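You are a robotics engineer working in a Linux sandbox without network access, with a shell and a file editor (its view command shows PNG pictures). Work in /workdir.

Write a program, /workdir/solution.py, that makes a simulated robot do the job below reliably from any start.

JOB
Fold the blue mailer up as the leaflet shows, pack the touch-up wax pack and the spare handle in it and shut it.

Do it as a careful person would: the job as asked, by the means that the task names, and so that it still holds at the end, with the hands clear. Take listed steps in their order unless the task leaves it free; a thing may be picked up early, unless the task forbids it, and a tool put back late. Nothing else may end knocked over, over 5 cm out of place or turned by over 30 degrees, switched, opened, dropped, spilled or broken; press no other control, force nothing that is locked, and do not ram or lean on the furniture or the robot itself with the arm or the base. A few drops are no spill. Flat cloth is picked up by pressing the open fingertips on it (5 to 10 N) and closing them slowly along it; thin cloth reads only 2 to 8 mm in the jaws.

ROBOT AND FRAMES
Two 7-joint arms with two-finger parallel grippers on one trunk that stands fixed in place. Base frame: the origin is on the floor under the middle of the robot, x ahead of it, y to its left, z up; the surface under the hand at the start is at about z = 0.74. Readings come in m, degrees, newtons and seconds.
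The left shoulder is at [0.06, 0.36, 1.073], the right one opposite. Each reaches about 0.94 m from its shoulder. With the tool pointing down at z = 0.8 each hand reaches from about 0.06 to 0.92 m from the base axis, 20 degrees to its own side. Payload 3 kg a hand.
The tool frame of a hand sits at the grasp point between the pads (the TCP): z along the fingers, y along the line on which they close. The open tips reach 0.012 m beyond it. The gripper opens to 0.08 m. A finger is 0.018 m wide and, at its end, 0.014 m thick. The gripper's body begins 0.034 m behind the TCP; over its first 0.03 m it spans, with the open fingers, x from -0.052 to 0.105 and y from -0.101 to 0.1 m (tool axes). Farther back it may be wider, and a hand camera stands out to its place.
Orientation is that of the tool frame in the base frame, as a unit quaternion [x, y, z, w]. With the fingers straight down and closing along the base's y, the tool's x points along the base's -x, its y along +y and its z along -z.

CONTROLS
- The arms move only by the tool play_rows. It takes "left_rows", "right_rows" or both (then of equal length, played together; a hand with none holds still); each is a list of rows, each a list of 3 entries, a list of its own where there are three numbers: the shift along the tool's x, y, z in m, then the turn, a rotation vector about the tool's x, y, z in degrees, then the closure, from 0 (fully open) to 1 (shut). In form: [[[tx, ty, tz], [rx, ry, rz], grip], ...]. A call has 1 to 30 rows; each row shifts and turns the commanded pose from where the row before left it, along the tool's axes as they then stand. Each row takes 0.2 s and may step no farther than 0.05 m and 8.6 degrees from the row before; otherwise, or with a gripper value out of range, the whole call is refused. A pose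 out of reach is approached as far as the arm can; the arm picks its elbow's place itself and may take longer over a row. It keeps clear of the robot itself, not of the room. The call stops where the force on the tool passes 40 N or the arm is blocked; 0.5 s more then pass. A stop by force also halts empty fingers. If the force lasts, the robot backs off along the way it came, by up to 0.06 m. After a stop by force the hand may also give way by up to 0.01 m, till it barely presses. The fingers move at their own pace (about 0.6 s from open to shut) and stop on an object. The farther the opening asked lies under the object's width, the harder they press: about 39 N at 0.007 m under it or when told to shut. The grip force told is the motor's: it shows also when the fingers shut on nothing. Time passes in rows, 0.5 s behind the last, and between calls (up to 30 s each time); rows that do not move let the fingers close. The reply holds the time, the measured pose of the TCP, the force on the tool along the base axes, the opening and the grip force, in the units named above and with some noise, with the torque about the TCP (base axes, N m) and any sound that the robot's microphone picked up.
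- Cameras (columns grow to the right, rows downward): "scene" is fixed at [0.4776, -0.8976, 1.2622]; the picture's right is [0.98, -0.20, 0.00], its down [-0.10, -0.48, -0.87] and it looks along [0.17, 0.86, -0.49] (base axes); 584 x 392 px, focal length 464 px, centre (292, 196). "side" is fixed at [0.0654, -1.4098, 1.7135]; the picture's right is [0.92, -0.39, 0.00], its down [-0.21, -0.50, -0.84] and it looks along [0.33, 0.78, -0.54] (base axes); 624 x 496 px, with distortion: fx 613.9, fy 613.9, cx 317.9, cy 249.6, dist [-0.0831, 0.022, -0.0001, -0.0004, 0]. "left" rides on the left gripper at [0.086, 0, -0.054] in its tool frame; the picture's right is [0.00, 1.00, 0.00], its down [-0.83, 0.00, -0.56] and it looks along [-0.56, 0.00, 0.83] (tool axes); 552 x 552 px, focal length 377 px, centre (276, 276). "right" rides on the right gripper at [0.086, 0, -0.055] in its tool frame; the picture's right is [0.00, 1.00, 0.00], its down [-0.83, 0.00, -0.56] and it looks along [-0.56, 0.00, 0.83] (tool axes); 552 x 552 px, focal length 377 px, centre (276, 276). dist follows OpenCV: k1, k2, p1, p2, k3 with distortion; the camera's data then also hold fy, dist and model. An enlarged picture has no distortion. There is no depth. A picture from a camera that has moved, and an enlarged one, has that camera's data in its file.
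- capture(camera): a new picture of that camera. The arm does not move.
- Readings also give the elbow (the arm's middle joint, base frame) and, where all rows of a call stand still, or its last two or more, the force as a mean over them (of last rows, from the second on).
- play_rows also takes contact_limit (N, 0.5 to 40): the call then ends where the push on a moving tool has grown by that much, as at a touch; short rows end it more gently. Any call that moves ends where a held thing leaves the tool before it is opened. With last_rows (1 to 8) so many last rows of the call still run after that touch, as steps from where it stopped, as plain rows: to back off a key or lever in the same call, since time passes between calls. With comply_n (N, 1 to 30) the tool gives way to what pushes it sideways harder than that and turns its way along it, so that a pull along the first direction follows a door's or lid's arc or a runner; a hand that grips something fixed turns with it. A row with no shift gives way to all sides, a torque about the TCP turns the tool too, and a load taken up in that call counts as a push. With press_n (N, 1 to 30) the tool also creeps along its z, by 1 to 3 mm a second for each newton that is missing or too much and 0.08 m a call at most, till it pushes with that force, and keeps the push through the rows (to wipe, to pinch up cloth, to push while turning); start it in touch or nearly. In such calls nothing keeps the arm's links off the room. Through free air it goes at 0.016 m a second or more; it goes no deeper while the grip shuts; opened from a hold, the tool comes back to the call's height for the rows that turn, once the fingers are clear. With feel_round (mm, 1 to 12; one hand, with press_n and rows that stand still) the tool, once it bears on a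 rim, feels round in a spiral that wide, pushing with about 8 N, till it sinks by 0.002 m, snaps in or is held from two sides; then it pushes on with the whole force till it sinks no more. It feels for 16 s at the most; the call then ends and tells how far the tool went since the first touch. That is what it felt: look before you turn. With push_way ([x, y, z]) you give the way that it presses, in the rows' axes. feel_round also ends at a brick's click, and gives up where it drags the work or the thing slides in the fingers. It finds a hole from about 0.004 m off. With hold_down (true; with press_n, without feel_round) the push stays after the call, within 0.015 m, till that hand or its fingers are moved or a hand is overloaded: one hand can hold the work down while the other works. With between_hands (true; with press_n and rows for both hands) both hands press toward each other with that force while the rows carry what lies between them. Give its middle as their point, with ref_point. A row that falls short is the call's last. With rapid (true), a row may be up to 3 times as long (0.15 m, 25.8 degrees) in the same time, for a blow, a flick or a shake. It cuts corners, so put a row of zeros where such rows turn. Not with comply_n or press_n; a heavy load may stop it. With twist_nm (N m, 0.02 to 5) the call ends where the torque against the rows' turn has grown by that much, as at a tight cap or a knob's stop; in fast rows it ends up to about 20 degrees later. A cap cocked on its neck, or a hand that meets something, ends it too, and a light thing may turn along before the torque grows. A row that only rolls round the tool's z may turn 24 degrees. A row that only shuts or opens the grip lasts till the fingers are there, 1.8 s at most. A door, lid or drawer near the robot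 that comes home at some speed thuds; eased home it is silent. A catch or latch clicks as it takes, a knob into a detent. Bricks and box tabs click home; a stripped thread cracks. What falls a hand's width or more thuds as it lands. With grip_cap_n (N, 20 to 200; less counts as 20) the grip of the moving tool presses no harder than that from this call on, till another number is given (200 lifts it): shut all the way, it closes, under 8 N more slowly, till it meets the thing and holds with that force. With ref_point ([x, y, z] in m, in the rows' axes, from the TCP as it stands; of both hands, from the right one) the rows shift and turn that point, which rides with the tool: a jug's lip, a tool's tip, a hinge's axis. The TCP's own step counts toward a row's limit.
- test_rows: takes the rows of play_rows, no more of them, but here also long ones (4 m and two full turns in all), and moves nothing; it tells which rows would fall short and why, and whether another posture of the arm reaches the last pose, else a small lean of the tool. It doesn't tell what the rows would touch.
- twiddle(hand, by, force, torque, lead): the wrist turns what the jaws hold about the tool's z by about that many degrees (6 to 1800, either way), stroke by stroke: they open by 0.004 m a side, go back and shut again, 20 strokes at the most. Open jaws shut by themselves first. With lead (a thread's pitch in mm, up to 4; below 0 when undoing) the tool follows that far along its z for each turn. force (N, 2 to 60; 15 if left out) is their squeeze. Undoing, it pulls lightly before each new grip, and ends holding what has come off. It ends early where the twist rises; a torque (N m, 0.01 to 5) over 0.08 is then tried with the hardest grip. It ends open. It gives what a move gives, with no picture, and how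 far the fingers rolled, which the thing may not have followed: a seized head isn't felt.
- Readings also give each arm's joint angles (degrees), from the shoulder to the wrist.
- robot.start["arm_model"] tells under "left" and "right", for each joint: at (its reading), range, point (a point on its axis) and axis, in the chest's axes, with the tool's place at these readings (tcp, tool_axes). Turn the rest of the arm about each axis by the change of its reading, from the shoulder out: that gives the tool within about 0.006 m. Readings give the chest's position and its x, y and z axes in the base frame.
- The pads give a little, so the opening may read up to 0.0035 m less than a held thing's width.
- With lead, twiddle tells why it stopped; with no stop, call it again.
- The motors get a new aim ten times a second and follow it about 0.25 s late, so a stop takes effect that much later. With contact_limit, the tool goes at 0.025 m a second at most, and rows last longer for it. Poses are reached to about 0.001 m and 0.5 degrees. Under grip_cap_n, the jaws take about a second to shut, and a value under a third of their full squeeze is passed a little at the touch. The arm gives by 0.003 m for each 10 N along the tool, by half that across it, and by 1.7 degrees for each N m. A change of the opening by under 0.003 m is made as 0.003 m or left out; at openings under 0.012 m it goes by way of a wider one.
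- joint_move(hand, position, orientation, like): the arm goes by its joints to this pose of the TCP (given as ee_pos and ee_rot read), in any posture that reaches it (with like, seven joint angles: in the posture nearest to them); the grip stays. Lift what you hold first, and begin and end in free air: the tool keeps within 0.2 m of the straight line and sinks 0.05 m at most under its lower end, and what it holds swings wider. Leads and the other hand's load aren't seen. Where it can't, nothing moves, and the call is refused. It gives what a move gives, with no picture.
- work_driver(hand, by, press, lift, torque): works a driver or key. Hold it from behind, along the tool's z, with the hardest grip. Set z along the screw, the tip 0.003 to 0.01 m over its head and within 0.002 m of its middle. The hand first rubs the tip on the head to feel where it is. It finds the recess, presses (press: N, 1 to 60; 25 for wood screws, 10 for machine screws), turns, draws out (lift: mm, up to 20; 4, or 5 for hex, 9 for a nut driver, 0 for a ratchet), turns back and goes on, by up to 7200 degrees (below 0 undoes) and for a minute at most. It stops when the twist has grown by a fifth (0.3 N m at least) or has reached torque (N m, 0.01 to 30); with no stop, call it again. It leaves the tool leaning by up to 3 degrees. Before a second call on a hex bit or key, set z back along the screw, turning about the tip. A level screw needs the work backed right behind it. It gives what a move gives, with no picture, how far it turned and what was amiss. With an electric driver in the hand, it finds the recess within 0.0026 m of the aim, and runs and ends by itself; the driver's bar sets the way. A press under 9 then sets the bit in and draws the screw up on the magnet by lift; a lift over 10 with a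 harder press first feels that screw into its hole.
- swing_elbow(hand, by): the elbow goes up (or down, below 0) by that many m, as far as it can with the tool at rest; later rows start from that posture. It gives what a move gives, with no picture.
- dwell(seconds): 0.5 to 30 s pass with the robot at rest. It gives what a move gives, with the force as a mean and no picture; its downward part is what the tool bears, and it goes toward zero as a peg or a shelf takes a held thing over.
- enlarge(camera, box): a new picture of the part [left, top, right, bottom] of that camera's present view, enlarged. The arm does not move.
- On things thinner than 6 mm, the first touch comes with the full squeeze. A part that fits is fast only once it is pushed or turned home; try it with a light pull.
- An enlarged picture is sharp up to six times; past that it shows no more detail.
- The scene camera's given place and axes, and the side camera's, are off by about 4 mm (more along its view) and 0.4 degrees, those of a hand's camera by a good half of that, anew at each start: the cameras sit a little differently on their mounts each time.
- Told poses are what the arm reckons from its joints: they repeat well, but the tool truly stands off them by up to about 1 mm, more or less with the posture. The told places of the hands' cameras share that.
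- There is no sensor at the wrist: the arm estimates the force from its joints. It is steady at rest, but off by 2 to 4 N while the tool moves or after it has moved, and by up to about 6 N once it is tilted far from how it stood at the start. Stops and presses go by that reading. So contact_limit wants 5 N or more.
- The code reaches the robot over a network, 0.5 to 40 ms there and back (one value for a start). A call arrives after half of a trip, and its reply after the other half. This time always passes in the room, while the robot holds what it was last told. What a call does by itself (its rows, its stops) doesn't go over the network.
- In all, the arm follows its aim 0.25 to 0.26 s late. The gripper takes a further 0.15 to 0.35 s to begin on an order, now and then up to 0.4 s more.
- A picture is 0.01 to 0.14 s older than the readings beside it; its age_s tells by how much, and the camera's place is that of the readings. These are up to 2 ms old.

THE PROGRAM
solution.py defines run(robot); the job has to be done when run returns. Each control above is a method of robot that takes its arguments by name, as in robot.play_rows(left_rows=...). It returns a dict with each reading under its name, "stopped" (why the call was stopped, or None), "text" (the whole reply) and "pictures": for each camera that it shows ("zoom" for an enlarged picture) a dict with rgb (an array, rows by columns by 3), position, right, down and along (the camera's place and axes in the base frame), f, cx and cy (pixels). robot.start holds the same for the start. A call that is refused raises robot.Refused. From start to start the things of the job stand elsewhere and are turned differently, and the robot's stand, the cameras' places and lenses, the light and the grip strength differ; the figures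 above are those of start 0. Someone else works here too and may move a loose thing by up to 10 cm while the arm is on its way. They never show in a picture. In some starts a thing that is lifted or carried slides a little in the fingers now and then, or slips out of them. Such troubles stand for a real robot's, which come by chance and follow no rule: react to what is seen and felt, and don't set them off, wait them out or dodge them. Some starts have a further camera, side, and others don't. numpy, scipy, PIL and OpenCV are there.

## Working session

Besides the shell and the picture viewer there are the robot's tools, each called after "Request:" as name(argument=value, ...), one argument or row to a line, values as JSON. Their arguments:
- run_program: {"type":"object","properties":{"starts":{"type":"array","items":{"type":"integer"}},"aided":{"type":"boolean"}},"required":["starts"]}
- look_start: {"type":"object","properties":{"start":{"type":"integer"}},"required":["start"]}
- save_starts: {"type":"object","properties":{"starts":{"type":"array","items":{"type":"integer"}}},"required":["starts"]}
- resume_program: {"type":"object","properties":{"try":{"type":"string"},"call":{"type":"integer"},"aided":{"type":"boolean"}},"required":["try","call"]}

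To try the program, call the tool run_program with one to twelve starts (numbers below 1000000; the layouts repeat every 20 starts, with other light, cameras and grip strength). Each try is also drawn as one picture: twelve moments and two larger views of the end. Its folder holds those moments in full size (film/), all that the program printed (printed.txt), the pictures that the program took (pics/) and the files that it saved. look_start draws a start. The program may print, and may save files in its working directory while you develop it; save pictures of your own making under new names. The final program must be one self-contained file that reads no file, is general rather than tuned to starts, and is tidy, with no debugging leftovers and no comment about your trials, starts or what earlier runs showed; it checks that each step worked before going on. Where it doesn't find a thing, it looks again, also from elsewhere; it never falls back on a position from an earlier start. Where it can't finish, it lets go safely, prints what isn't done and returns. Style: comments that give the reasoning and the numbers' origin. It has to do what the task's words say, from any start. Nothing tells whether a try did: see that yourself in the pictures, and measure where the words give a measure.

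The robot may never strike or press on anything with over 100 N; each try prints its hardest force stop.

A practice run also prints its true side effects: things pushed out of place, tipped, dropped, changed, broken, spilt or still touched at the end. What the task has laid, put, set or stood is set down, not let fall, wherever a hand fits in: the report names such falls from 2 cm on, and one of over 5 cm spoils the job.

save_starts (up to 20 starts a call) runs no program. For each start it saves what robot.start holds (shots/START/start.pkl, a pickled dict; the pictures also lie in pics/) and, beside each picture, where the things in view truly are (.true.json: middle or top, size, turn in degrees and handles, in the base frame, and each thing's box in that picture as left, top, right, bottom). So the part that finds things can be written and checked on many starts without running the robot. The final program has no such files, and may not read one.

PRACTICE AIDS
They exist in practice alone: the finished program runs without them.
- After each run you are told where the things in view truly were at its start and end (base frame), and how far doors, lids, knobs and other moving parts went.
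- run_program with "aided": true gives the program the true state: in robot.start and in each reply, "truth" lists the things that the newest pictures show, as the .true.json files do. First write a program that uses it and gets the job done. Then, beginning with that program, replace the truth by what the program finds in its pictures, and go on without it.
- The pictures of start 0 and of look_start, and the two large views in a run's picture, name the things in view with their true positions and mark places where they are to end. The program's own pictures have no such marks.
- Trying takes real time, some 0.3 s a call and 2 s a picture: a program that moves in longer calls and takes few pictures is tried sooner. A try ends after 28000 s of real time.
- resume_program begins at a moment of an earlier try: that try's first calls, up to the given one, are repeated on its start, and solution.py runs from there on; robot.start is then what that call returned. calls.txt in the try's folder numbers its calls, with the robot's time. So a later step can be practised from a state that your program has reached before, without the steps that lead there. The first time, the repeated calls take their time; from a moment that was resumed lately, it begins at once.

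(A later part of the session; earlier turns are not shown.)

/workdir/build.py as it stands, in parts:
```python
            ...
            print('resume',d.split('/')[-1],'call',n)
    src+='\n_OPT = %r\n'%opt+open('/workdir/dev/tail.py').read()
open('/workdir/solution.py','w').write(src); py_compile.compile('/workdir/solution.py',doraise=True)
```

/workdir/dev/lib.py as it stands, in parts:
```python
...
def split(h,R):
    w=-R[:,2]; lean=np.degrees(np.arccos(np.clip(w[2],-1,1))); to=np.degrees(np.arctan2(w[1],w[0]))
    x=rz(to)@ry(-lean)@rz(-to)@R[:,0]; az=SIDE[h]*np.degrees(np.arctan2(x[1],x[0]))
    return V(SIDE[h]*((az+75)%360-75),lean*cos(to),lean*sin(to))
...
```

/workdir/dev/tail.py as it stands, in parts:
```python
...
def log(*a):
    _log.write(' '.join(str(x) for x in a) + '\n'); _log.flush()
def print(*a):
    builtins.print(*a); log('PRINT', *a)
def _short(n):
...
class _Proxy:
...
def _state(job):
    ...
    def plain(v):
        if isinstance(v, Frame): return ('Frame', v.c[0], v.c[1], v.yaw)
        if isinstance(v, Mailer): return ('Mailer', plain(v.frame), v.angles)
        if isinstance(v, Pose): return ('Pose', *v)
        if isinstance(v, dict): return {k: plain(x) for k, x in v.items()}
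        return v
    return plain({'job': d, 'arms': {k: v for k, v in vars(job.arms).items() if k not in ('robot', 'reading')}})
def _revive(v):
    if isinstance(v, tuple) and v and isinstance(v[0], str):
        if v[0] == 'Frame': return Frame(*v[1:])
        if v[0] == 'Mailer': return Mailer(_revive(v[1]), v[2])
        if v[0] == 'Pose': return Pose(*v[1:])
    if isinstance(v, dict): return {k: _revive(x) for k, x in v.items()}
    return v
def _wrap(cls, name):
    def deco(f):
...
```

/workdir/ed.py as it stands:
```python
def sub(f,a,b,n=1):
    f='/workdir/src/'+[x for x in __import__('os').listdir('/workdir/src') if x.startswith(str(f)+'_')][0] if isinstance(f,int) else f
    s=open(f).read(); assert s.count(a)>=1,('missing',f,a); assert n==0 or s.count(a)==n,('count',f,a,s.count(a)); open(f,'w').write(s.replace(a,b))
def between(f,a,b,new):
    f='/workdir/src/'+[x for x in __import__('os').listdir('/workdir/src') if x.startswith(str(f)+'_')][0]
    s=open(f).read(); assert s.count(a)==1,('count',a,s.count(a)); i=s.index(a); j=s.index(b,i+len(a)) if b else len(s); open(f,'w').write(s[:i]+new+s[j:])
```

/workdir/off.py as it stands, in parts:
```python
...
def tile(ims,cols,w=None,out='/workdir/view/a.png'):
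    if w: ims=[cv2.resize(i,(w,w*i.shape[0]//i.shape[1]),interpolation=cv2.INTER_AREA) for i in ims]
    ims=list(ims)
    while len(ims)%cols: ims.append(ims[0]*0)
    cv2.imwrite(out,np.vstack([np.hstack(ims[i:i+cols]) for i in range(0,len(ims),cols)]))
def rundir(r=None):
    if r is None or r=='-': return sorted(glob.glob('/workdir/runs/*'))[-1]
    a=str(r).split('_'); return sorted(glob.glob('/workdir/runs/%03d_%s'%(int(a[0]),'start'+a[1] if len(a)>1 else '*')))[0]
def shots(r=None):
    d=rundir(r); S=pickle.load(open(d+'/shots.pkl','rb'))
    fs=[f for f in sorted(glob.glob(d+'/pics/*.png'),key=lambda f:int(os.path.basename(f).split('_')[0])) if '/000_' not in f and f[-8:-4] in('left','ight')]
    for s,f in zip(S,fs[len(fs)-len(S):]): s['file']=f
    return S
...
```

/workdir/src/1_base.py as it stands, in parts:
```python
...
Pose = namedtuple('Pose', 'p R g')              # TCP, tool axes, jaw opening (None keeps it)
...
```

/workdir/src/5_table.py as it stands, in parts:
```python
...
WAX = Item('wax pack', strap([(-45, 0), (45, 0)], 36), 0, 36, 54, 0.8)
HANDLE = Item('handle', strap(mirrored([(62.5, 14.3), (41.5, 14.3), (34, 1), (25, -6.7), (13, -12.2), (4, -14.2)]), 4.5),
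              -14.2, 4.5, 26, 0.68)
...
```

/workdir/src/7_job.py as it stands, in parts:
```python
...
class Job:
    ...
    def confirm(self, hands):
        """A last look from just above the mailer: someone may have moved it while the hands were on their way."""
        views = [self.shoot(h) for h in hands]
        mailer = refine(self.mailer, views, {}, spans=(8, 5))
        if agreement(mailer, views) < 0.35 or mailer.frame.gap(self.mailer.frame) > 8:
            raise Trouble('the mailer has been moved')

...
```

Request:
run_program(
  starts=[0,8,2,3,14,15],
  aided=true,
)

```text
start 0: the program crashed; ended at 479 s after 303 calls; force stops 2, the hardest at 40 N; side effects: none; picture: runs/052_start0/film.png
truly, at the start (base frame, m): blue mailer middle [0.578, -0.051, 0.741], turned -142.0 degrees; touch-up wax pack middle [0.622, -0.421, 0.749], turned 110.0 degrees; blue mailer inside top [0.581, -0.054, 0.743], turned -142.0 degrees; spare handle middle [0.597, 0.211, 0.749], turned 175.0 degrees; blue mailer left front ear middle [0.616, 0.084, 0.741], turned to -0.0 degrees (shut 90.0, open 0.0); blue mailer left inner wall middle [0.728, 0.067, 0.741], turned to 0.0 degrees (shut 90.0, open 0.0); blue mailer left wall top middle [0.702, 0.047, 0.741], turned to 0.0 degrees (shut 90.0, open 0.0); blue mailer left outer wall middle [0.675, 0.026, 0.741], turned to -0.0 degrees (shut 90.0, open 0.0); blue mailer front wall middle [0.526, 0.015, 0.741], turned to 0.0 degrees (shut 90.0, open 0.0); blue mailer right back ear middle [0.541, -0.187, 0.741], turned to 0.0 degrees (shut 90.0, open 0.0); blue mailer right inner wall middle [0.429, -0.17, 0.741], turned to -0.0 degrees (shut 90.0, open 0.0); blue mailer right wall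 top middle [0.455, -0.149, 0.741], turned to -0.0 degrees (shut 90.0, open 0.0); blue mailer right lid wing middle [0.601, -0.248, 0.741], turned to 0.0 degrees (shut 90.0, open 0.0); blue mailer right outer wall middle [0.481, -0.128, 0.741], turned to -0.0 degrees (shut 90.0, open 0.0); blue mailer left back ear middle [0.719, -0.046, 0.741], turned to 0.0 degrees (shut 90.0, open 0.0); blue mailer right front ear middle [0.438, -0.057, 0.741], turned to -0.0 degrees (shut 90.0, open 0.0)
truly, at the end (base frame, m): blue mailer middle [0.476, 0.056, 0.758], turned 178.0 degrees; touch-up wax pack middle [0.625, -0.408, 0.749], turned 180.0 degrees; blue mailer inside top [0.476, 0.051, 0.758], turned 178.0 degrees; spare handle middle [0.619, 0.411, 0.749], turned 179.0 degrees; blue mailer front wall middle [0.478, 0.104, 0.805], turned to 78.1 degrees (shut 90.0, open 0.0); blue mailer left front ear middle [0.591, 0.1, 0.804], turned to -0.7 degrees (shut 90.0, open 0.0); blue mailer right front ear middle [0.364, 0.109, 0.804], turned to -0.7 degrees (shut 90.0, open 0.0); blue mailer left outer wall middle [0.6, 0.051, 0.759], turned to 0.0 degrees (shut 90.0, open 0.0); blue mailer left wall top middle [0.633, 0.049, 0.759], turned to 0.0 degrees (shut 90.0, open 0.0); blue mailer left inner wall middle [0.667, 0.048, 0.759], turned to 0.0 degrees (shut 90.0, open 0.0); blue mailer back wall middle [0.472, -0.026, 0.742], turned to 18.0 degrees (shut 90.0, open 0.0); blue mailer left back ear middle [0.586, -0.029, 0.742], turned to 0.1 degrees (shut 90.0, open 0.0); blue mailer right outer wall middle [0.352, 0.061, 0.758], turned to -0.7 degrees (shut 90.0, open 0.0); blue mailer tuck flap middle [0.466, -0.188, 0.751], turned to 1.3 degrees (shut 90.0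, open 0.0); blue mailer left lid wing middle [0.573, -0.113, 0.745], turned to 0.1 degrees (shut 90.0, open 0.0); blue mailer right wall top middle [0.318, 0.062, 0.757], turned to -0.0 degrees (shut 90.0, open 0.0)
truly, parts that move: blue mailer left front ear turns from 90 (shut) to 0 (open) degrees: -0 at the start, -0.7 to 0.1 on the way, -0.7 at the end; blue mailer left inner wall turns from 90 (shut) to 0 (open) degrees: 0 at the start, 0 to 0 on the way, 0 at the end; blue mailer left wall top turns from 90 (shut) to 0 (open) degrees: 0 at the start, 0 to 0 on the way, 0 at the end; blue mailer left outer wall turns from 90 (shut) to 0 (open) degrees: -0 at the start, -0 to 0.5 on the way, 0 at the end; blue mailer front wall turns from 90 (shut) to 0 (open) degrees: 0 at the start, 0 to 134.6 on the way, 78.1 at the end; blue mailer right back ear turns from 90 (shut) to 0 (open) degrees: 0 at the start, 0 to 0 on the way, 0 at the end; blue mailer right inner wall turns from 90 (shut) to 0 (open) degrees: -0 at the start, -0 to -0 on the way, -0 at the end; blue mailer right wall top turns from 90 (shut) to 0 (open) degrees: -0 at the start, -0 to -0 on the way, -0 at the end
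folding the front wall: stopped in row 9 (right hand): the force on the tool passed its limit at 40 N (the readings are from after the stop); the commanded pose is now the measured one
folding the front wall: stopped in row 4 (right hand): the force on the tool passed its limit at 40 N (the readings are from after the stop); the commanded pose is now the measured one
folding the front wall: it stands at 59 degrees only
folding the back wall: the mailer has been moved
folding the back wall: the mailer has been moved
folding the back wall: the mailer has been moved
folding the back wall: the mailer has been moved
Not done: folding the back wall, turning the box to the robot, folding the left front ear, folding the left back ear, folding the right front ear, folding the right back ear, raising the right side wall, rolling the right side wall in, raising the left side wall, rolling the left side wall in, folding the left wing, folding the right wing, folding the tuck flap, packing the wax pack, packing the handle, shutting the lid
Traceback (most recent call last):
  File "solution.py", line 1763, in run
    pickle.dump(_states, open('states.pkl', 'wb')); pickle.dump(_P.shots, open('shots.pkl', 'wb')); pickle.dump(_P.trace, open('trace.pkl', 'wb'))
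    ~~~~~~~~~~~^^^^^^^^^^^^^^^^^^^^^^^^^^^^^^^^^^^
_pickle.PicklingError: Can't pickle <class '<run_path>.Item'>: import of module '<run_path>' failed

start 8: the program crashed; ended at 1131 s after 714 calls; force stops 3, the hardest at 44 N; side effects: none; picture: runs/052_start8/film.png
truly, at the start (base frame, m): blue mailer middle [0.679, 0.167, 0.741], turned 136.0 degrees; touch-up wax pack middle [0.68, -0.315, 0.749], turned 66.0 degrees; blue mailer inside top [0.676, 0.164, 0.743], turned 136.0 degrees; spare handle middle [0.838, 0.312, 0.749], turned -75.0 degrees; blue mailer tuck flap middle [0.508, -0.01, 0.741], turned to -0.0 degrees (shut 90.0, open 0.0); blue mailer left lid wing middle [0.637, -0.026, 0.741], turned to 0.0 degrees (shut 90.0, open 0.0); blue mailer lid middle [0.563, 0.047, 0.741], turned to -0.0 degrees (shut 90.0, open 0.0); blue mailer left back ear middle [0.703, 0.028, 0.741], turned to 0.0 degrees (shut 90.0, open 0.0); blue mailer back wall middle [0.62, 0.106, 0.741], turned to -0.0 degrees (shut 90.0, open 0.0); blue mailer right lid wing middle [0.488, 0.119, 0.741], turned to -0.0 degrees (shut 90.0, open 0.0); blue mailer right back ear middle [0.54, 0.187, 0.741], turned to 0.0 degrees (shut 90.0, open 0.0); blue mailer left outer wall middle [0.768, 0.081, 0.741], turned to -0.0 degrees (shut 90.0, open 0.0); blue mailer left wall top middle [0.793, 0.057, 0.741], turned to 0.0 degrees (shut 90.0, open 0.0); blue mailer left inner wall middle [0.816, 0.034, 0.741], turned to 0.0 degrees (shut 90.0, open 0.0)
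truly, at the end (base frame, m): blue mailer middle [0.647, 0.003, 0.741], turned -91.0 degrees; touch-up wax pack middle [0.72, -0.421, 0.749], turned 0.0 degrees; blue mailer inside top [0.651, 0.003, 0.743], turned -91.0 degrees; spare handle middle [0.788, 0.409, 0.749], turned 0.0 degrees; blue mailer tuck flap middle [0.702, 0.002, 0.934], turned to 1.1 degrees (shut 90.0, open 0.0); blue mailer right lid wing middle [0.679, -0.079, 0.855], turned to 92.4 degrees (shut 90.0, open 0.0); blue mailer lid middle [0.703, 0.002, 0.855], turned to 2.7 degrees (shut 90.0, open 0.0); blue mailer left lid wing middle [0.706, 0.106, 0.855], turned to 0.0 degrees (shut 90.0, open 0.0); blue mailer right wall top middle [0.645, -0.087, 0.803], turned to 81.0 degrees (shut 90.0, open 0.0); blue mailer right inner wall middle [0.645, -0.083, 0.774], turned to 98.2 degrees (shut 90.0, open 0.0); blue mailer right outer wall middle [0.645, -0.09, 0.772], turned to 89.6 degrees (shut 90.0, open 0.0); blue mailer right front ear middle [0.614, -0.086, 0.771], turned to 89.5 degrees (shut 90.0, open 0.0); blue mailer left front ear middle [0.618, 0.094, 0.771], turned to 89.3 degrees (shut 90.0, open 0.0); blue mailer right back ear middle [0.677, -0.088, 0.772], turned to 89.5 degrees (shut 90.0, open 0.0); blue mailer left back ear middle [0.681, 0.095, 0.772], turned to 84.1 degrees (shut 90.0, open 0.0); blue mailer front wall middle [0.592, 0.004, 0.772], turned to 88.2 degrees (shut 90.0, open 0.0)
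truly, parts that move: blue mailer tuck flap turns from 90 (shut) to 0 (open) degrees: -0 at the start, -0 to 1.4 on the way, 1.1 at the end; blue mailer left lid wing turns from 90 (shut) to 0 (open) degrees: 0 at the start, 0 to 0 on the way, 0 at the end; blue mailer lid turns from 90 (shut) to 0 (open) degrees: -0 at the start, -0 to 13.1 on the way, 2.7 at the end; blue mailer left back ear turns from 90 (shut) to 0 (open) degrees: 0 at the start, -26.8 to 151.6 on the way, 84.1 at the end; blue mailer back wall turns from 90 (shut) to 0 (open) degrees: -0 at the start, -0 to 147.6 on the way, 87.8 at the end; blue mailer right lid wing turns from 90 (shut) to 0 (open) degrees: -0 at the start, -0.2 to 158.8 on the way, 92.4 at the end; blue mailer right back ear turns from 90 (shut) to 0 (open) degrees: 0 at the start, -26.8 to 151.8 on the way, 89.5 at the end; blue mailer left outer wall turns from 90 (shut) to 0 (open) degrees: -0 at the start, -0 to 0.7 on the way, 0.7 at the end
folding the front wall: stopped in row 8 (right hand): the force on the tool passed its limit at 40 N (the readings are from after the stop); the commanded pose is now the measured one
folding the front wall: stopped in row 11 (right hand): the force on the tool passed its limit at 40 N (the readings are from after the stop); the commanded pose is now the measured one
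folding the back wall: the left hand fell short of its aim
folding the left front ear: it stands at -1 degrees only
folding the right front ear: it stands at -2 degrees only
folding the right front ear: it stands at -1 degrees only
rolling the right side wall in: the tabs did not click
rolling the right side wall in: stopped in row 1 (right hand): the force on the tool passed its limit at 44 N (the readings are from after the stop); the commanded pose is now the measured one
rolling the right side wall in: the tabs did not click
rolling the right side wall in: the tabs did not click
Not done: rolling the right side wall in, raising the left side wall, rolling the left side wall in, folding the left wing, folding the right wing, folding the tuck flap, packing the wax pack, packing the handle, shutting the lid
Traceback (most recent call last):
  File "solution.py", line 1763, in run
    pickle.dump(_states, open('states.pkl', 'wb')); pickle.dump(_P.shots, open('shots.pkl', 'wb')); pickle.dump(_P.trace, open('trace.pkl', 'wb'))
    ~~~~~~~~~~~^^^^^^^^^^^^^^^^^^^^^^^^^^^^^^^^^^^
_pickle.PicklingError: Can't pickle <class '<run_path>.Item'>: import of module '<run_path>' failed

start 2: the program crashed; ended at 404 s after 252 calls; force stops 1, the hardest at 40 N; side effects: none; picture: runs/052_start2/film.png
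truly, at the start (base frame, m): blue mailer middle [0.614, 0.023, 0.741], turned -56.0 degrees; touch-up wax pack middle [0.644, -0.27, 0.749], turned -83.0 degrees; blue mailer inside top [0.618, 0.026, 0.743], turned -56.0 degrees; spare handle middle [0.814, 0.302, 0.749], turned -153.0 degrees; blue mailer right front ear middle [0.609, -0.117, 0.741], turned to -0.0 degrees (shut 90.0, open 0.0); blue mailer right inner wall middle [0.721, -0.135, 0.741], turned to 0.0 degrees (shut 90.0, open 0.0); blue mailer right wall top middle [0.703, -0.107, 0.741], turned to 0.0 degrees (shut 90.0, open 0.0); blue mailer right outer wall middle [0.684, -0.079, 0.741], turned to -0.0 degrees (shut 90.0, open 0.0); blue mailer front wall middle [0.544, -0.024, 0.741], turned to 0.0 degrees (shut 90.0, open 0.0); blue mailer right back ear middle [0.747, -0.024, 0.741], turned to 0.0 degrees (shut 90.0, open 0.0); blue mailer back wall middle [0.684, 0.071, 0.741], turned to -0.0 degrees (shut 90.0, open 0.0); blue mailer right lid wing middle [0.812, 0.031, 0.741], turned to 0.0 degrees (shut 90.0, open 0.0); blue mailer left front ear middle [0.482, 0.071, 0.741], turned to -0.0 degrees (shut 90.0, open 0.0); blue mailer lid middle [0.753, 0.117, 0.741], turned to -0.0 degrees (shut 90.0, open 0.0); blue mailer left outer wall middle [0.545, 0.126, 0.741], turned to -0.0 degrees (shut 90.0, open 0.0)
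truly, at the end (base frame, m): blue mailer middle [0.526, -0.057, 0.757], turned 3.0 degrees; touch-up wax pack middle [0.671, -0.41, 0.749], turned 0.0 degrees; blue mailer inside top [0.526, -0.053, 0.757], turned 3.0 degrees; spare handle middle [0.785, 0.41, 0.749], turned 179.0 degrees; blue mailer front wall middle [0.528, -0.107, 0.803], turned to 75.5 degrees (shut 90.0, open 0.0); blue mailer right front ear middle [0.642, -0.102, 0.802], turned to -0.5 degrees (shut 90.0, open 0.0); blue mailer left front ear middle [0.415, -0.113, 0.801], turned to -0.5 degrees (shut 90.0, open 0.0); blue mailer right outer wall middle [0.65, -0.051, 0.757], turned to 0.0 degrees (shut 90.0, open 0.0); blue mailer right wall top middle [0.684, -0.049, 0.758], turned to 0.0 degrees (shut 90.0, open 0.0); blue mailer right inner wall middle [0.717, -0.047, 0.758], turned to -0.0 degrees (shut 90.0, open 0.0); blue mailer back wall middle [0.522, 0.026, 0.742], turned to 16.7 degrees (shut 90.0, open 0.0); blue mailer right back ear middle [0.636, 0.03, 0.742], turned to 0.0 degrees (shut 90.0, open 0.0); blue mailer left outer wall middle [0.402, -0.063, 0.757], turned to -0.5 degrees (shut 90.0, open 0.0); blue mailer tuck flap middle [0.514, 0.186, 0.756], turned to 1.3 degrees (shut 90.0, open 0.0); blue mailer right lid wing middle [0.622, 0.113, 0.748], turned to 0.0 degrees (shut 90.0, open 0.0); blue mailer left wall top middle [0.368, -0.065, 0.756], turned to -0.0 degrees (shut 90.0, open 0.0)
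truly, parts that move: blue mailer right front ear turns from 90 (shut) to 0 (open) degrees: -0 at the start, -0.5 to 0.1 on the way, -0.5 at the end; blue mailer right inner wall turns from 90 (shut) to 0 (open) degrees: 0 at the start, 0 to 0 on the way, -0 at the end; blue mailer right wall top turns from 90 (shut) to 0 (open) degrees: 0 at the start, 0 to 0 on the way, 0 at the end; blue mailer right outer wall turns from 90 (shut) to 0 (open) degrees: -0 at the start, -0 to 0.5 on the way, 0 at the end; blue mailer front wall turns from 90 (shut) to 0 (open) degrees: 0 at the start, 0 to 134.5 on the way, 75.5 at the end; blue mailer right back ear turns from 90 (shut) to 0 (open) degrees: 0 at the start, 0 to 0 on the way, 0 at the end; blue mailer back wall turns from 90 (shut) to 0 (open) degrees: -0 at the start, -0 to 16.9 on the way, 16.7 at the end; blue mailer right lid wing turns from 90 (shut) to 0 (open) degrees: 0 at the start, 0 to 0 on the way, 0 at the end
folding the front wall: stopped in row 11 (left hand): the force on the tool passed its limit at 40 N (the readings are from after the stop); the commanded pose is now the measured one
folding the back wall: the mailer has been moved
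folding the back wall: the mailer has been moved
folding the back wall: the mailer has been moved
folding the back wall: the mailer has been moved
Not done: folding the back wall, turning the box to the robot, folding the left front ear, folding the left back ear, folding the right front ear, folding the right back ear, raising the right side wall, rolling the right side wall in, raising the left side wall, rolling the left side wall in, folding the left wing, folding the right wing, folding the tuck flap, packing the wax pack, packing the handle, shutting the lid
Traceback (most recent call last):
  File "solution.py", line 1763, in run
    pickle.dump(_states, open('states.pkl', 'wb')); pickle.dump(_P.shots, open('shots.pkl', 'wb')); pickle.dump(_P.trace, open('trace.pkl', 'wb'))
    ~~~~~~~~~~~^^^^^^^^^^^^^^^^^^^^^^^^^^^^^^^^^^^
_pickle.PicklingError: Can't pickle <class '<run_path>.Item'>: import of module '<run_path>' failed

start 3: the program crashed; ended at 1152 s after 720 calls; force stops 3, the hardest at 43 N; side effects: none; picture: runs/052_start3/film.png
truly, at the start (base frame, m): blue mailer middle [0.641, -0.166, 0.741], turned 132.0 degrees; touch-up wax pack middle [0.522, -0.474, 0.749], turned 132.0 degrees; blue mailer inside top [0.638, -0.169, 0.743], turned 132.0 degrees; spare handle middle [0.646, 0.173, 0.749], turned 1.0 degrees; blue mailer tuck flap middle [0.459, -0.332, 0.741], turned to -0.0 degrees (shut 90.0, open 0.0); blue mailer lid middle [0.517, -0.279, 0.741], turned to -0.0 degrees (shut 90.0, open 0.0); blue mailer right inner wall middle [0.513, -0.024, 0.741], turned to 0.0 degrees (shut 90.0, open 0.0); blue mailer right lid wing middle [0.447, -0.201, 0.741], turned to 0.0 degrees (shut 90.0, open 0.0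); blue mailer right wall top middle [0.535, -0.049, 0.741], turned to 0.0 degrees (shut 90.0, open 0.0); blue mailer left lid wing middle [0.587, -0.356, 0.741], turned to 0.0 degrees (shut 90.0, open 0.0); blue mailer right outer wall middle [0.558, -0.074, 0.741], turned to -0.0 degrees (shut 90.0, open 0.0); blue mailer right front ear middle [0.627, -0.026, 0.741], turned to -0.0 degrees (shut 90.0, open 0.0); blue mailer back wall middle [0.579, -0.223, 0.741], turned to -0.0 degrees (shut 90.0, open 0.0); blue mailer right back ear middle [0.503, -0.138, 0.741], turned to 0.0 degrees (shut 90.0, open 0.0); blue mailer left back ear middle [0.656, -0.306, 0.741], turned to 0.0 degrees (shut 90.0, open 0.0); blue mailer front wall middle [0.704, -0.11, 0.741], turned to 0.0 degrees (shut 90.0, open 0.0)
truly, at the end (base frame, m): blue mailer middle [0.617, 0.007, 0.741], turned -80.0 degrees; touch-up wax pack middle [0.62, -0.435, 0.749], turned 180.0 degrees; blue mailer inside top [0.621, 0.007, 0.743], turned -80.0 degrees; spare handle middle [0.648, 0.413, 0.749], turned 0.0 degrees; blue mailer tuck flap middle [0.579, 0.0, 0.893], turned to 16.3 degrees (shut 90.0, open 0.0); blue mailer left lid wing middle [0.618, 0.113, 0.841], turned to 0.1 degrees (shut 90.0, open 0.0); blue mailer right lid wing middle [0.635, -0.074, 0.826], turned to 87.8 degrees (shut 90.0, open 0.0); blue mailer lid middle [0.637, 0.01, 0.841], turned to 44.8 degrees (shut 90.0, open 0.0); blue mailer right wall top middle [0.633, -0.082, 0.803], turned to 79.7 degrees (shut 90.0, open 0.0); blue mailer right inner wall middle [0.632, -0.079, 0.774], turned to 99.5 degrees (shut 90.0, open 0.0); blue mailer right outer wall middle [0.633, -0.086, 0.772], turned to 89.6 degrees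 (shut 90.0, open 0.0); blue mailer left back ear middle [0.632, 0.103, 0.771], turned to 85.1 degrees (shut 90.0, open 0.0); blue mailer right back ear middle [0.663, -0.077, 0.771], turned to 89.5 degrees (shut 90.0, open 0.0); blue mailer right front ear middle [0.603, -0.087, 0.77], turned to 89.5 degrees (shut 90.0, open 0.0); blue mailer left front ear middle [0.572, 0.09, 0.77], turned to 91.0 degrees (shut 90.0, open 0.0); blue mailer back wall middle [0.671, 0.016, 0.772], turned to 88.2 degrees (shut 90.0, open 0.0)
truly, parts that move: blue mailer tuck flap turns from 90 (shut) to 0 (open) degrees: -0 at the start, -0 to 37.6 on the way, 16.3 at the end; blue mailer lid turns from 90 (shut) to 0 (open) degrees: -0 at the start, -0 to 92.1 on the way, 44.8 at the end; blue mailer right inner wall turns from 90 (shut) to 0 (open) degrees: 0 at the start, 0 to 108.4 on the way, 99.5 at the end; blue mailer right lid wing turns from 90 (shut) to 0 (open) degrees: 0 at the start, 0 to 148.6 on the way, 87.8 at the end; blue mailer right wall top turns from 90 (shut) to 0 (open) degrees: 0 at the start, -0.1 to 98.5 on the way, 79.7 at the end; blue mailer left lid wing turns from 90 (shut) to 0 (open) degrees: 0 at the start, 0 to 0.1 on the way, 0.1 at the end; blue mailer right outer wall turns from 90 (shut) to 0 (open) degrees: -0 at the start, -0.8 to 90.4 on the way, 89.6 at the end; blue mailer right front ear turns from 90 (shut) to 0 (open) degrees: -0 at the start, -0 to 151.6 on the way, 89.5 at the end
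folding the front wall: stopped in row 8 (right hand): the force on the tool passed its limit at 40 N (the readings are from after the stop); the commanded pose is now the measured one
folding the front wall: stopped in row 10 (right hand): the force on the tool passed its limit at 40 N (the readings are from after the stop); the commanded pose is now the measured one
folding the back wall: the mailer does not look as it should
folding the back wall: the mailer does not look as it should
folding the back wall: the mailer does not look as it should
folding the left front ear: it stands at -1 degrees only
rolling the right side wall in: the tabs did not click
rolling the right side wall in: stopped in row 1 (right hand): the force on the tool passed its limit at 43 N (the readings are from after the stop); the commanded pose is now the measured one
raising the left side wall: the mailer has been moved
raising the left side wall: the mailer has been moved
raising the left side wall: the mailer does not look as it should
raising the left side wall: the mailer does not look as it should
Not done: raising the left side wall, rolling the left side wall in, folding the left wing, folding the right wing, folding the tuck flap, packing the wax pack, packing the handle, shutting the lid
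Traceback (most recent call last):
  File "solution.py", line 1763, in run
    pickle.dump(_states, open('states.pkl', 'wb')); pickle.dump(_P.shots, open('shots.pkl', 'wb')); pickle.dump(_P.trace, open('trace.pkl', 'wb'))
    ~~~~~~~~~~~^^^^^^^^^^^^^^^^^^^^^^^^^^^^^^^^^^^
_pickle.PicklingError: Can't pickle <class '<run_path>.Item'>: import of module '<run_path>' failed

start 14: the program crashed; ended at 430 s after 277 calls; force stops 0; side effects: none; picture: runs/052_start14/film.png
truly, at the start (base frame, m): blue mailer middle [0.644, -0.04, 0.741], turned -142.0 degrees; touch-up wax pack middle [0.649, -0.34, 0.749], turned 10.0 degrees; blue mailer inside top [0.647, -0.043, 0.743], turned -142.0 degrees; spare handle middle [0.91, 0.211, 0.749], turned 156.0 degrees; blue mailer left front ear middle [0.683, 0.096, 0.741], turned to -0.0 degrees (shut 90.0, open 0.0); blue mailer front wall middle [0.593, 0.027, 0.741], turned to 0.0 degrees (shut 90.0, open 0.0); blue mailer left wall top middle [0.769, 0.057, 0.741], turned to 0.0 degrees (shut 90.0, open 0.0); blue mailer left outer wall middle [0.742, 0.036, 0.741], turned to -0.0 degrees (shut 90.0, open 0.0); blue mailer left inner wall middle [0.795, 0.077, 0.741], turned to 0.0 degrees (shut 90.0, open 0.0); blue mailer right front ear middle [0.503, -0.043, 0.741], turned to -0.0 degrees (shut 90.0, open 0.0)
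truly, at the end (base frame, m): blue mailer middle [0.695, 0.11, 0.742], turned 173.0 degrees; touch-up wax pack middle [0.669, -0.411, 0.749], turned 0.0 degrees; blue mailer inside top [0.695, 0.106, 0.743], turned 173.0 degrees; spare handle middle [0.786, 0.409, 0.749], turned 174.0 degrees; blue mailer tuck flap middle [0.69, 0.062, 0.934], turned to 1.2 degrees (shut 90.0, open 0.0); blue mailer lid middle [0.689, 0.056, 0.855], turned to 7.0 degrees (shut 90.0, open 0.0); blue mailer left lid wing middle [0.793, 0.044, 0.855], turned to 0.0 degrees (shut 90.0, open 0.0); blue mailer front wall middle [0.703, 0.172, 0.77], turned to 73.5 degrees (shut 90.0, open 0.0); blue mailer right lid wing middle [0.585, 0.069, 0.855], turned to -0.9 degrees (shut 90.0, open 0.0); blue mailer left front ear middle [0.816, 0.158, 0.769], turned to 0.0 degrees (shut 90.0, open 0.0); blue mailer right front ear middle [0.59, 0.185, 0.769], turned to 0.0 degrees (shut 90.0, open 0.0); blue mailer back wall middle [0.689, 0.055, 0.772], turned to 86.8 degrees (shut 90.0, open 0.0); blue mailer left outer wall middle [0.819, 0.095, 0.742], turned to 0.0 degrees (shut 90.0, open 0.0); blue mailer left back ear middle [0.801, 0.036, 0.77], turned to -11.7 degrees (shut 90.0, open 0.0); blue mailer left wall top middle [0.852, 0.091, 0.742], turned to 0.0 degrees (shut 90.0, open 0.0); blue mailer right back ear middle [0.576, 0.064, 0.77], turned to -11.7 degrees (shut 90.0, open 0.0)
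truly, parts that move: blue mailer left front ear turns from 90 (shut) to 0 (open) degrees: -0 at the start, -0.1 to -0 on the way, 0 at the end; blue mailer front wall turns from 90 (shut) to 0 (open) degrees: 0 at the start, 0 to 132.8 on the way, 73.5 at the end; blue mailer left wall top turns from 90 (shut) to 0 (open) degrees: 0 at the start, 0 to 0 on the way, 0 at the end; blue mailer left outer wall turns from 90 (shut) to 0 (open) degrees: -0 at the start, -0.2 to 0.3 on the way, 0 at the end; blue mailer left inner wall turns from 90 (shut) to 0 (open) degrees: 0 at the start, 0 to 0 on the way, 0 at the end; blue mailer right front ear turns from 90 (shut) to 0 (open) degrees: -0 at the start, -0 to -0 on the way, 0 at the end; blue mailer right lid wing turns from 90 (shut) to 0 (open) degrees: 0 at the start, -0.9 to 0 on the way, -0.9 at the end; blue mailer right back ear turns from 90 (shut) to 0 (open) degrees: 0 at the start, -28.1 to 0 on the way, -11.7 at the end
turning the box to the robot: the mailer has been moved
turning the box to the robot: the mailer has been moved
turning the box to the robot: the mailer has been moved
turning the box to the robot: the mailer has been moved
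Not done: turning the box to the robot, folding the left front ear, folding the left back ear, folding the right front ear, folding the right back ear, raising the right side wall, rolling the right side wall in, raising the left side wall, rolling the left side wall in, folding the left wing, folding the right wing, folding the tuck flap, packing the wax pack, packing the handle, shutting the lid
Traceback (most recent call last):
  File "solution.py", line 1763, in run
    pickle.dump(_states, open('states.pkl', 'wb')); pickle.dump(_P.shots, open('shots.pkl', 'wb')); pickle.dump(_P.trace, open('trace.pkl', 'wb'))
    ~~~~~~~~~~~^^^^^^^^^^^^^^^^^^^^^^^^^^^^^^^^^^^
_pickle.PicklingError: Can't pickle <class '<run_path>.Item'>: import of module '<run_path>' failed

start 15: the program crashed; ended at 1067 s after 641 calls; force stops 4, the hardest at 43 N; side effects: none; picture: runs/052_start15/film.png
truly, at the start (base frame, m): blue mailer middle [0.694, -0.038, 0.741], turned 135.0 degrees; touch-up wax pack middle [0.878, -0.341, 0.749], turned 117.0 degrees; blue mailer inside top [0.691, -0.04, 0.743], turned 135.0 degrees; spare handle middle [0.771, 0.381, 0.749], turned 7.0 degrees; blue mailer left lid wing middle [0.65, -0.23, 0.741], turned to 0.0 degrees (shut 90.0, open 0.0); blue mailer tuck flap middle [0.52, -0.213, 0.741], turned to -0.0 degrees (shut 90.0, open 0.0); blue mailer lid middle [0.576, -0.157, 0.741], turned to -0.0 degrees (shut 90.0, open 0.0); blue mailer left back ear middle [0.716, -0.177, 0.741], turned to 0.0 degrees (shut 90.0, open 0.0); blue mailer right front ear middle [0.672, 0.102, 0.741], turned to -0.0 degrees (shut 90.0, open 0.0); blue mailer right inner wall middle [0.558, 0.097, 0.741], turned to 0.0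 degrees (shut 90.0, open 0.0); blue mailer back wall middle [0.634, -0.098, 0.741], turned to -0.0 degrees (shut 90.0, open 0.0); blue mailer right wall top middle [0.582, 0.074, 0.741], turned to 0.0 degrees (shut 90.0, open 0.0); blue mailer right lid wing middle [0.502, -0.083, 0.741], turned to 0.0 degrees (shut 90.0, open 0.0); blue mailer right outer wall middle [0.606, 0.05, 0.741], turned to -0.0 degrees (shut 90.0, open 0.0); blue mailer left outer wall middle [0.782, -0.125, 0.741], turned to -0.0 degrees (shut 90.0, open 0.0); blue mailer left wall top middle [0.806, -0.149, 0.741], turned to 0.0 degrees (shut 90.0, open 0.0)
truly, at the end (base frame, m): blue mailer middle [0.627, 0.007, 0.741], turned -87.0 degrees; touch-up wax pack middle [0.786, -0.414, 0.749], turned -179.0 degrees; blue mailer inside top [0.631, 0.008, 0.743], turned -87.0 degrees; spare handle middle [0.768, 0.414, 0.749], turned 6.0 degrees; blue mailer tuck flap middle [0.691, 0.011, 0.934], turned to 1.0 degrees (shut 90.0, open 0.0); blue mailer right lid wing middle [0.668, -0.073, 0.857], turned to 89.4 degrees (shut 90.0, open 0.0); blue mailer lid middle [0.686, 0.01, 0.855], turned to -1.4 degrees (shut 90.0, open 0.0); blue mailer left lid wing middle [0.681, 0.115, 0.855], turned to 0.1 degrees (shut 90.0, open 0.0); blue mailer right wall top middle [0.631, -0.083, 0.803], turned to 84.1 degrees (shut 90.0, open 0.0); blue mailer right inner wall middle [0.631, -0.079, 0.773], turned to 95.2 degrees (shut 90.0, open 0.0); blue mailer right outer wall middle [0.631, -0.086, 0.772], turned to 89.5 degrees (shut 90.0, open 0.0); blue mailer right front ear middle [0.6, -0.084, 0.771], turned to 89.5 degrees (shut 90.0, open 0.0); blue mailer left front ear middle [0.591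, 0.095, 0.771], turned to 92.0 degrees (shut 90.0, open 0.0); blue mailer right back ear middle [0.662, -0.081, 0.772], turned to 89.5 degrees (shut 90.0, open 0.0); blue mailer left back ear middle [0.654, 0.102, 0.772], turned to 81.6 degrees (shut 90.0, open 0.0); blue mailer front wall middle [0.572, 0.005, 0.772], turned to 88.1 degrees (shut 90.0, open 0.0)
truly, parts that move: blue mailer left lid wing turns from 90 (shut) to 0 (open) degrees: 0 at the start, 0 to 0.1 on the way, 0.1 at the end; blue mailer tuck flap turns from 90 (shut) to 0 (open) degrees: -0 at the start, -0 to 1.4 on the way, 1 at the end; blue mailer lid turns from 90 (shut) to 0 (open) degrees: -0 at the start, -1.9 to 9.5 on the way, -1.4 at the end; blue mailer left back ear turns from 90 (shut) to 0 (open) degrees: 0 at the start, -27.1 to 146.2 on the way, 81.6 at the end; blue mailer right front ear turns from 90 (shut) to 0 (open) degrees: -0 at the start, -2 to 154.7 on the way, 89.5 at the end; blue mailer right inner wall turns from 90 (shut) to 0 (open) degrees: 0 at the start, 0 to 100 on the way, 95.2 at the end; blue mailer back wall turns from 90 (shut) to 0 (open) degrees: -0 at the start, -0 to 147.8 on the way, 87.7 at the end; blue mailer right wall top turns from 90 (shut) to 0 (open) degrees: 0 at the start, -0.2 to 92.9 on the way, 84.1 at the end
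folding the front wall: stopped in row 8 (right hand): the force on the tool passed its limit at 40 N (the readings are from after the stop); the commanded pose is now the measured one
folding the front wall: it stands at 59 degrees only
folding the left front ear: it stands at -1 degrees only
folding the left front ear: it stands at -0 degrees only
folding the right front ear: it stands at -3 degrees only
rolling the right side wall in: the tabs did not click
rolling the right side wall in: stopped in row 1 (right hand): the force on the tool passed its limit at 43 N (the readings are from after the stop); the commanded pose is now the measured one
rolling the right side wall in: stopped in row 1 (right hand): the force on the tool passed its limit at 43 N (the readings are from after the stop); the commanded pose is now the measured one
rolling the right side wall in: stopped in row 1 (right hand): the force on the tool passed its limit at 43 N (the readings are from after the stop); the commanded pose is now the measured one
Not done: rolling the right side wall in, raising the left side wall, rolling the left side wall in, folding the left wing, folding the right wing, folding the tuck flap, packing the wax pack, packing the handle, shutting the lid
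Traceback (most recent call last):
  File "solution.py", line 1763, in run
    pickle.dump(_states, open('states.pkl', 'wb')); pickle.dump(_P.shots, open('shots.pkl', 'wb')); pickle.dump(_P.trace, open('trace.pkl', 'wb'))
    ~~~~~~~~~~~^^^^^^^^^^^^^^^^^^^^^^^^^^^^^^^^^^^
_pickle.PicklingError: Can't pickle <class '<run_path>.Item'>: import of module '<run_path>' failed
```

```bash
cd /workdir
python3 - <<'E'
from ed import *
sub('/workdir/dev/tail.py',"        if isinstance(v, Pose): return ('Pose', *v)\n","        if isinstance(v, Pose): return ('Pose', *v)\n        if isinstance(v, Item): return ('Item', v.name)\n        if type(v) is tuple and v and isinstance(v[0], Item): return [plain(x) for x in v]\n")
sub('/workdir/dev/tail.py',"        if v[0] == 'Pose': return Pose(*v[1:])\n","        if v[0] == 'Pose': return Pose(*v[1:])\n        if v[0] == 'Item': return WAX if v[1] == WAX.name else HANDLE\n    if isinstance(v, list): return tuple(_revive(x) for x in v)\n")
sub('/workdir/dev/tail.py',"def print(*a):\n    builtins.print(*a); log('PRINT', *a)","def print(*a):\n    builtins.print(str(a[0])[:70]); log('PRINT', str(a[0])[:100])")
E
./L 52_8 200 | sed -n '/== 5/,$p' | cut -c1-210; ./L 52_3 200 | sed -n '/== 5/,/== 6/p' | cut -c1-150
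```

```text
== 5 folding the back wall  #230 t=359 peak=20
  v36,37 0.93 0s (576.4 58.2 177.1) err[0.7 -2.7 -0.3] tip18 F74 L4 B18
  #250 left hand out of reach, approached as far as the arm can: row 3 (row 3: the arm is stretched; short by 0.01 m and 0.0 degrees) [0.781, 0.136, 0.995] [13.4, 66.0, 16.2, 24.1, -15.3, 101.0, -170.0] [0.694,
PRINT folding the back wall: the left hand fell short of its aim
  #251 left hand out of reach, approached as far as the arm can: row 1 (row 1: the arm is stretched; short by 0.005 m and 0.0 degrees) [0.78, 0.137, 0.999] [13.6, 66.5, 16.3, 22.6, -15.4, 102.0, -170.2] [0.694,
  #252 left hand out of reach, approached as far as the arm can: row 2 (row 2: the arm is stretched; short by 0.008 m and 0.0 degrees) [0.779, 0.137, 1.006] [13.1, 63.3, 15.7, 27.3, -14.5, 100.5, -169.8] [0.694
  v39,40 0.95 0s (740.6 99.5 169.8) err[0.8 -3.0 -0.0] tip18 F73 L5 B17
  v41 0.93 0s (740.9 99.7 169.9) err[1.1 -0.6 -0.2] F74 L5 B17
  v42 0.93 0s (745.8 111.0 172.5) err[1.0 -3.0 0.1] F74 L7 B84 be+-11 be--11
== 6 turning the box to the robot  #292 t=462 peak=32
  v43,44 0.86 0s (743.7 108.1 172.2) err[1.5 -0.5 -0.1] F74 L7(4) B84 be+-8 be--9
  #313 left hand out of reach, approached as far as the arm can: row 1 [0.546, 0.035, 0.887] [55.0, 20.7, -19.1, 124.1, -20.5, 31.9, -33.9] [0.593, -0.277, 1.022] [-9.2, -0.3, 14.6, 128.2, 19.4, 48.5, -82.1]
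  v46,47 0.91 0s (638.6 1.1 -89.9) err[-1.1 -1.4 0.1] F75 L6 B83 be+-10 be--10
== 7 folding the left front ear  #323 t=504 peak=3
  v48,49 0.91 1s (638.6 1.1 -89.9) err[-1.1 -1.4 0.1] F75 L6 B83 be+-10 be--10
  v51 0.91 0s (637.0 -0.1 -90.4) err[-0.1 -2.0 -0.4] F89 L6 B81 be+-13 be--10
  v52 0.90 0s (637.8 -0.1 -90.3) err[-0.3 -1.2 -0.2] F88 L6 B79 be+-13 be--10 fe--1(88)
PRINT folding the left front ear: it stands at -1 degrees only
  v53,54 0.88 1s (641.7 -1.4 -88.4) err[-0.7 -0.3 -0.4] F75 L5 B79 be+-10 be--10 fe-9(87)
  v56 0.86 0s (641.6 -2.1 -88.7) err[0.2 -1.4 -0.5] F88 L6 B78 be+-13 be--10 fe-2(87)
  v57 0.92 0s (641.9 -1.9 -88.7) err[-0.3 -1.1 -0.5] F88 L6 B78 be+-13 be--10 fe-90
== 8 folding the left back ear  #381 t=591 peak=4
  v58 0.91 0s (641.9 -1.9 -88.7) err[0.1 -1.1 -0.5] F88 L6 B78 be+-12 be--10 fe-90
  v59 0.90 0s (641.4 -2.7 -88.8) err[0.3 -1.6 -0.5] F88 L7(4) B72 be+-13(-11) be-84 fe-90
== 9 folding the right front ear  #393 t=622 peak=6
  v60,61 0.92 1s (642.3 -1.7 -88.5) err[-0.3 -0.7 -0.5] F75 L5 B74 be+-10 be-85 fe-91
  v63 0.93 0s (641.6 -1.6 -88.6) err[-1.0 -1.4 0.1] F88 L6 B73 be+-9 be-85 fe-91
  v64 0.91 0s (642.0 -1.0 -88.4) err[-1.2 -1.1 0.1] F88 L6 B75 be+-9 be-85 fe-91 fe+-2(88)
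PRINT folding the right front ear: it stands at -2 degrees only
  v65,66 0.88 1s (644.8 0.1 -90.0) err[-0.5 -1.2 0.0] F76 L5 B76 be+-10 be-85 fe-91 fe+8(88)
  v68 0.89 0s (643.6 -0.1 -89.8) err[-0.9 -1.4 0.2] F89 L7 B74 be+-9 be-85 fe-91 fe+4(88)
  v69 0.90 0s (643.9 -0.2 -89.8) err[-1.0 -1.1 0.2] F89 L7 B75 be+-9 be-85 fe-91 fe+-1(91)
PRINT folding the right front ear: it stands at -1 degrees only
  v70,71 0.88 1s (647.3 0.8 -91.6) err[-0.7 -1.4 0.4] F76 L5 B76 be+-10 be-85 fe-90 fe+9(91)
  v73 0.90 0s (647.0 1.6 -91.5) err[-1.1 -1.3 0.0] F88 L7 B75 be+-9 be-85 fe-90 fe+4(91)
  v74 0.95 0s (647.7 1.6 -91.7) err[-1.2 -0.5 -0.1] F88 L6 B76 be+-9 be-85 fe-90 fe+91
== 10 folding the right back ear  #486 t=761 peak=12
  v75 0.96 0s (647.7 1.5 -91.7) err[-1.1 -0.6 -0.1] F88 L6 B76 be+-9 be-85 fe-90 fe+91
  v76 0.93 0s (647.1 2.1 -91.6) err[-1.7 -1.2 -0.1] F88 L6 B74 be+84 be-85 fe-90 fe+91
== 11 raising the right side wall  #497 t=792 peak=4
  v77 0.93 0s (647.0 2.0 -91.6) err[-1.6 -1.2 -0.0] F88 L6 B74 be+84 be-85 fe-90 fe+91
  v78 0.91 0s (647.2 2.1 -91.5) err[-1.8 -1.0 0.0] F88 L6 B74 be+84 be-84 fe-90 fe+91 o+36
== 12 rolling the right side wall in  #514 t=825 peak=7
  v79 0.91 0s (647.2 2.0 -91.5) err[-1.8 -1.0 0.0] F88 L6 B74 be+84 be-84 fe-90 fe+91 o+36
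  STOP #527 stopped in row 11 (right hand): the held thing left the tool; the commanded pose is now th [0.  1.1 1. ] [ 0.  -1.3 -0.8]
PRINT rolling the right side wall in: the tabs did not click
  v80,81 0.85 1s (647.3 2.3 -91.8) err[-1.2 -0.9 0.2] F88 L5 B84 be+89 be-86 fe-92(89) fe+89 o+90 t+81(75) i+98(104)
  v83 0.86 0s (646.6 3.4 -92.1) err[-2.6 -0.5 -0.3] F88 L5 B84 be+89 be-86 fe-92(89) fe+89 o+90 t+81(75) i+98(104)
  #582 heard: click, click
  STOP #597 stopped in row 1 (right hand): the force on the tool passed its limit at 44 N (the reading [-0.2  4.2  2.8] [-1.4 -3.1  3.1]
PRINT rolling the right side wall in: stopped in row 1 (right hand): the force on the tool passed its limit at 44 N (the readings are from after the stop); the commanded pose is now the measured one
  v84,85 0.83 1s (647.7 3.0 -91.5) err[-0.9 -0.9 0.5] F89 L5 B88 be+89 be-86 fe-91 fe+89 o+90 t+81 i+98
  v87 0.87 0s (646.4 5.0 -91.2) err[-3.0 -1.7 -0.1] F89 L7(4) B86 be+89 be-86 fe-91 fe+89 o+90 t+81 i+98
PRINT rolling the right side wall in: the tabs did not click
  v88,89 0.74 1s (647.5 3.7 -91.3) err[-0.6 -0.4 -0.3] F88 L4 B87 be+89 be-86 fe-91 fe+89 o+90 t+81 i+98
  v91 0.75 0s (645.3 6.0 -91.1) err[-3.0 -1.8 0.1] F89 L8(3) B84(88) be+89 be-86 fe-91 fe+89 o+90 t+81 i+98
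PRINT rolling the right side wall in: the tabs did not click
PRINT Not done: rolling the right side wall in, raising the left side wall, rolling the left side wall in, folding the left wing, folding the right wing, folding the tuck flap, packing the wax pack, packing the
END #714 t=1131 peak=41 cpu=22
== 5 folding the back wall  #200 t=337 peak=19
  v31,32 0.94 0s (479.2 57.1 176.6) err[1.0 -2.3 -0.1] tip18 F74 L5 B18
  v34,35 0.85 0s (642.3 99.8 169.8) err[1.2 -3.0 -0.1] tip19 F72 L5 B18
  v36 0.48 0s (638.1 102.0 171.5) err[2.4 -6.7 2.1] F68(74) L1(5) B19
  v36 0.48 0s (638.1 102.0 171.5) err[2.4 -6.7 2.1] F68(74) L1(5) B19
  v37 0.49 0s (644.4 99.8 171.4) err[-4.2 -5.7 2.0] F67(74) L2 B15
  v37 0.49 0s (644.4 99.8 171.4) err[-4.2 -5.7 2.0] F67(74) L2 B15
  v38 0.55 0s (635.2 100.1 170.8) err[4.8 -4.3 1.3] F68(74) L2 B18
  v38 0.55 0s (635.2 100.1 170.8) err[4.8 -4.3 1.3] F68(74) L2 B18
PRINT folding the back wall: the mailer does not look as it should
  v39,40 0.90 0s (637.0 96.0 169.8) err[0.3 -2.3 -0.2] tip18 F72 L5 B17
  v41 0.54 0s (632.9 97.3 171.3) err[2.0 -4.9 1.6] F70(74) L3 B18
  v41 0.54 0s (632.9 97.3 171.3) err[2.0 -4.9 1.6] F70(74) L3 B18
  v42 0.55 0s (636.1 95.6 171.2) err[-1.2 -3.7 1.4] F69(74) L4 B16
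  v42 0.55 0s (636.1 95.6 171.2) err[-1.2 -3.7 1.4] F69(74) L4 B16
  v43 0.60 0s (631.1 96.4 170.7) err[3.8 -3.6 0.9] F70(74) L3 B17
  v43 0.60 0s (631.1 96.4 170.7) err[3.8 -3.6 0.9] F70(74) L3 B17
PRINT folding the back wall: the mailer does not look as it should
  v44,45 0.90 0s (632.2 92.6 169.9) err[1.2 -2.4 0.2] tip18 F72 L5 B17
  v47,48 0.85 0s (642.7 99.9 169.9) err[0.7 -2.8 0.1] tip18 F71 L5 B17
  v49 0.49 0s (639.3 101.6 171.4) err[2.1 -6.4 2.0] F67(73) L1(5) B19
  v49 0.49 0s (639.3 101.6 171.4) err[2.1 -6.4 2.0] F67(73) L1(5) B19
  v50 0.48 0s (645.1 99.3 171.1) err[-4.0 -5.2 1.6] F64(73) L2(5) B16
  v50 0.48 0s (645.1 99.3 171.1) err[-4.0 -5.2 1.6] F64(73) L2(5) B16
  v51 0.55 0s (636.3 100.2 170.8) err[4.8 -4.4 1.3] F67(73) L3 B17
  v51 0.55 0s (636.3 100.2 170.8) err[4.8 -4.4 1.3] F67(73) L3 B17
PRINT folding the back wall: the mailer does not look as it should
  v52,53 0.90 0s (637.7 96.7 169.8) err[0.6 -2.5 0.0] tip18 F71 L5 B17
  v54 0.56 0s (634.0 97.4 171.2) err[1.6 -4.4 1.3] F68(73) L3 B18
  v54 0.56 0s (634.0 97.4 171.2) err[1.6 -4.4 1.3] F68(73) L3 B18
  v55 0.55 0s (636.5 95.8 171.1) err[-1.1 -3.2 1.3] F68(73) L3 B16
  v55 0.55 0s (636.5 95.8 171.1) err[-1.1 -3.2 1.3] F68(73) L3 B16
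  v56 0.62 0s (632.4 96.6 170.7) err[3.0 -3.3 0.8] F68(73) L4 B16
  v57 0.79 0s (636.4 108.1 174.1) err[3.4 -3.5 0.8] F68(73) L7 B86 be+-12 be--12
== 6 turning the box to the robot  #358 t=573 peak=32
```

```bash
cd /workdir && cat > p.py <<'E'
#!/usr/bin/env python3
"""p.py cols w RUN:k ... raw hand pictures by shot number"""
from off import *
ims=[]
for a in sys.argv[3:]:
    r,k=a.split(':'); fs=[f for f in sorted(glob.glob(rundir(r)+'/pics/*.png'),key=lambda f:int(os.path.basename(f).split('_')[0])) if '/000_' not in f and f[-8:-4] in('left','ight')]
    im=cv2.imread(fs[int(k)]); cv2.putText(im,a,(4,22),0,0.8,(0,255,255),2); ims.append(im)
tile(ims,int(sys.argv[1]),int(sys.argv[2]))
E
chmod +x p.py; ./L 52_0 | tail -9 | cut -c1-120; ./L 52_14 | tail -4| cut -c1-120;  ./p.py 3 430 52_8:52 52_3:36 52_3:38 52_0:-1 52_2:-1 52_14:-1
```

```text
PRINT folding the back wall: the mailer has been moved
  v44,45 0.93 0s (475.9 57.7 177.6) err[-0.1 -2.0 -0.3] tip18 F77 L3 B19
PRINT folding the back wall: the mailer has been moved
  v47,48 0.94 0s (475.7 57.6 177.6) err[0.1 -1.9 -0.3] tip18 F77 L3 B19
PRINT folding the back wall: the mailer has been moved
  v50,51 0.93 0s (475.6 57.9 177.6) err[0.3 -2.2 -0.3] tip18 F77 L3 B19
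PRINT folding the back wall: the mailer has been moved
PRINT Not done: folding the back wall, turning the box to the robot, folding the left front ear, folding the left back e
END #303 t=479 peak=3 cpu=11
  v41,42 0.78 0s (694.7 110.8 173.1) err[0.8 -1.0 0.0] F73 L6 B88 be+-13 be--13
PRINT turning the box to the robot: the mailer has been moved
PRINT Not done: turning the box to the robot, folding the left front ear, folding the left back ear, folding the right f
END #277 t=430 peak=4 cpu=9
```

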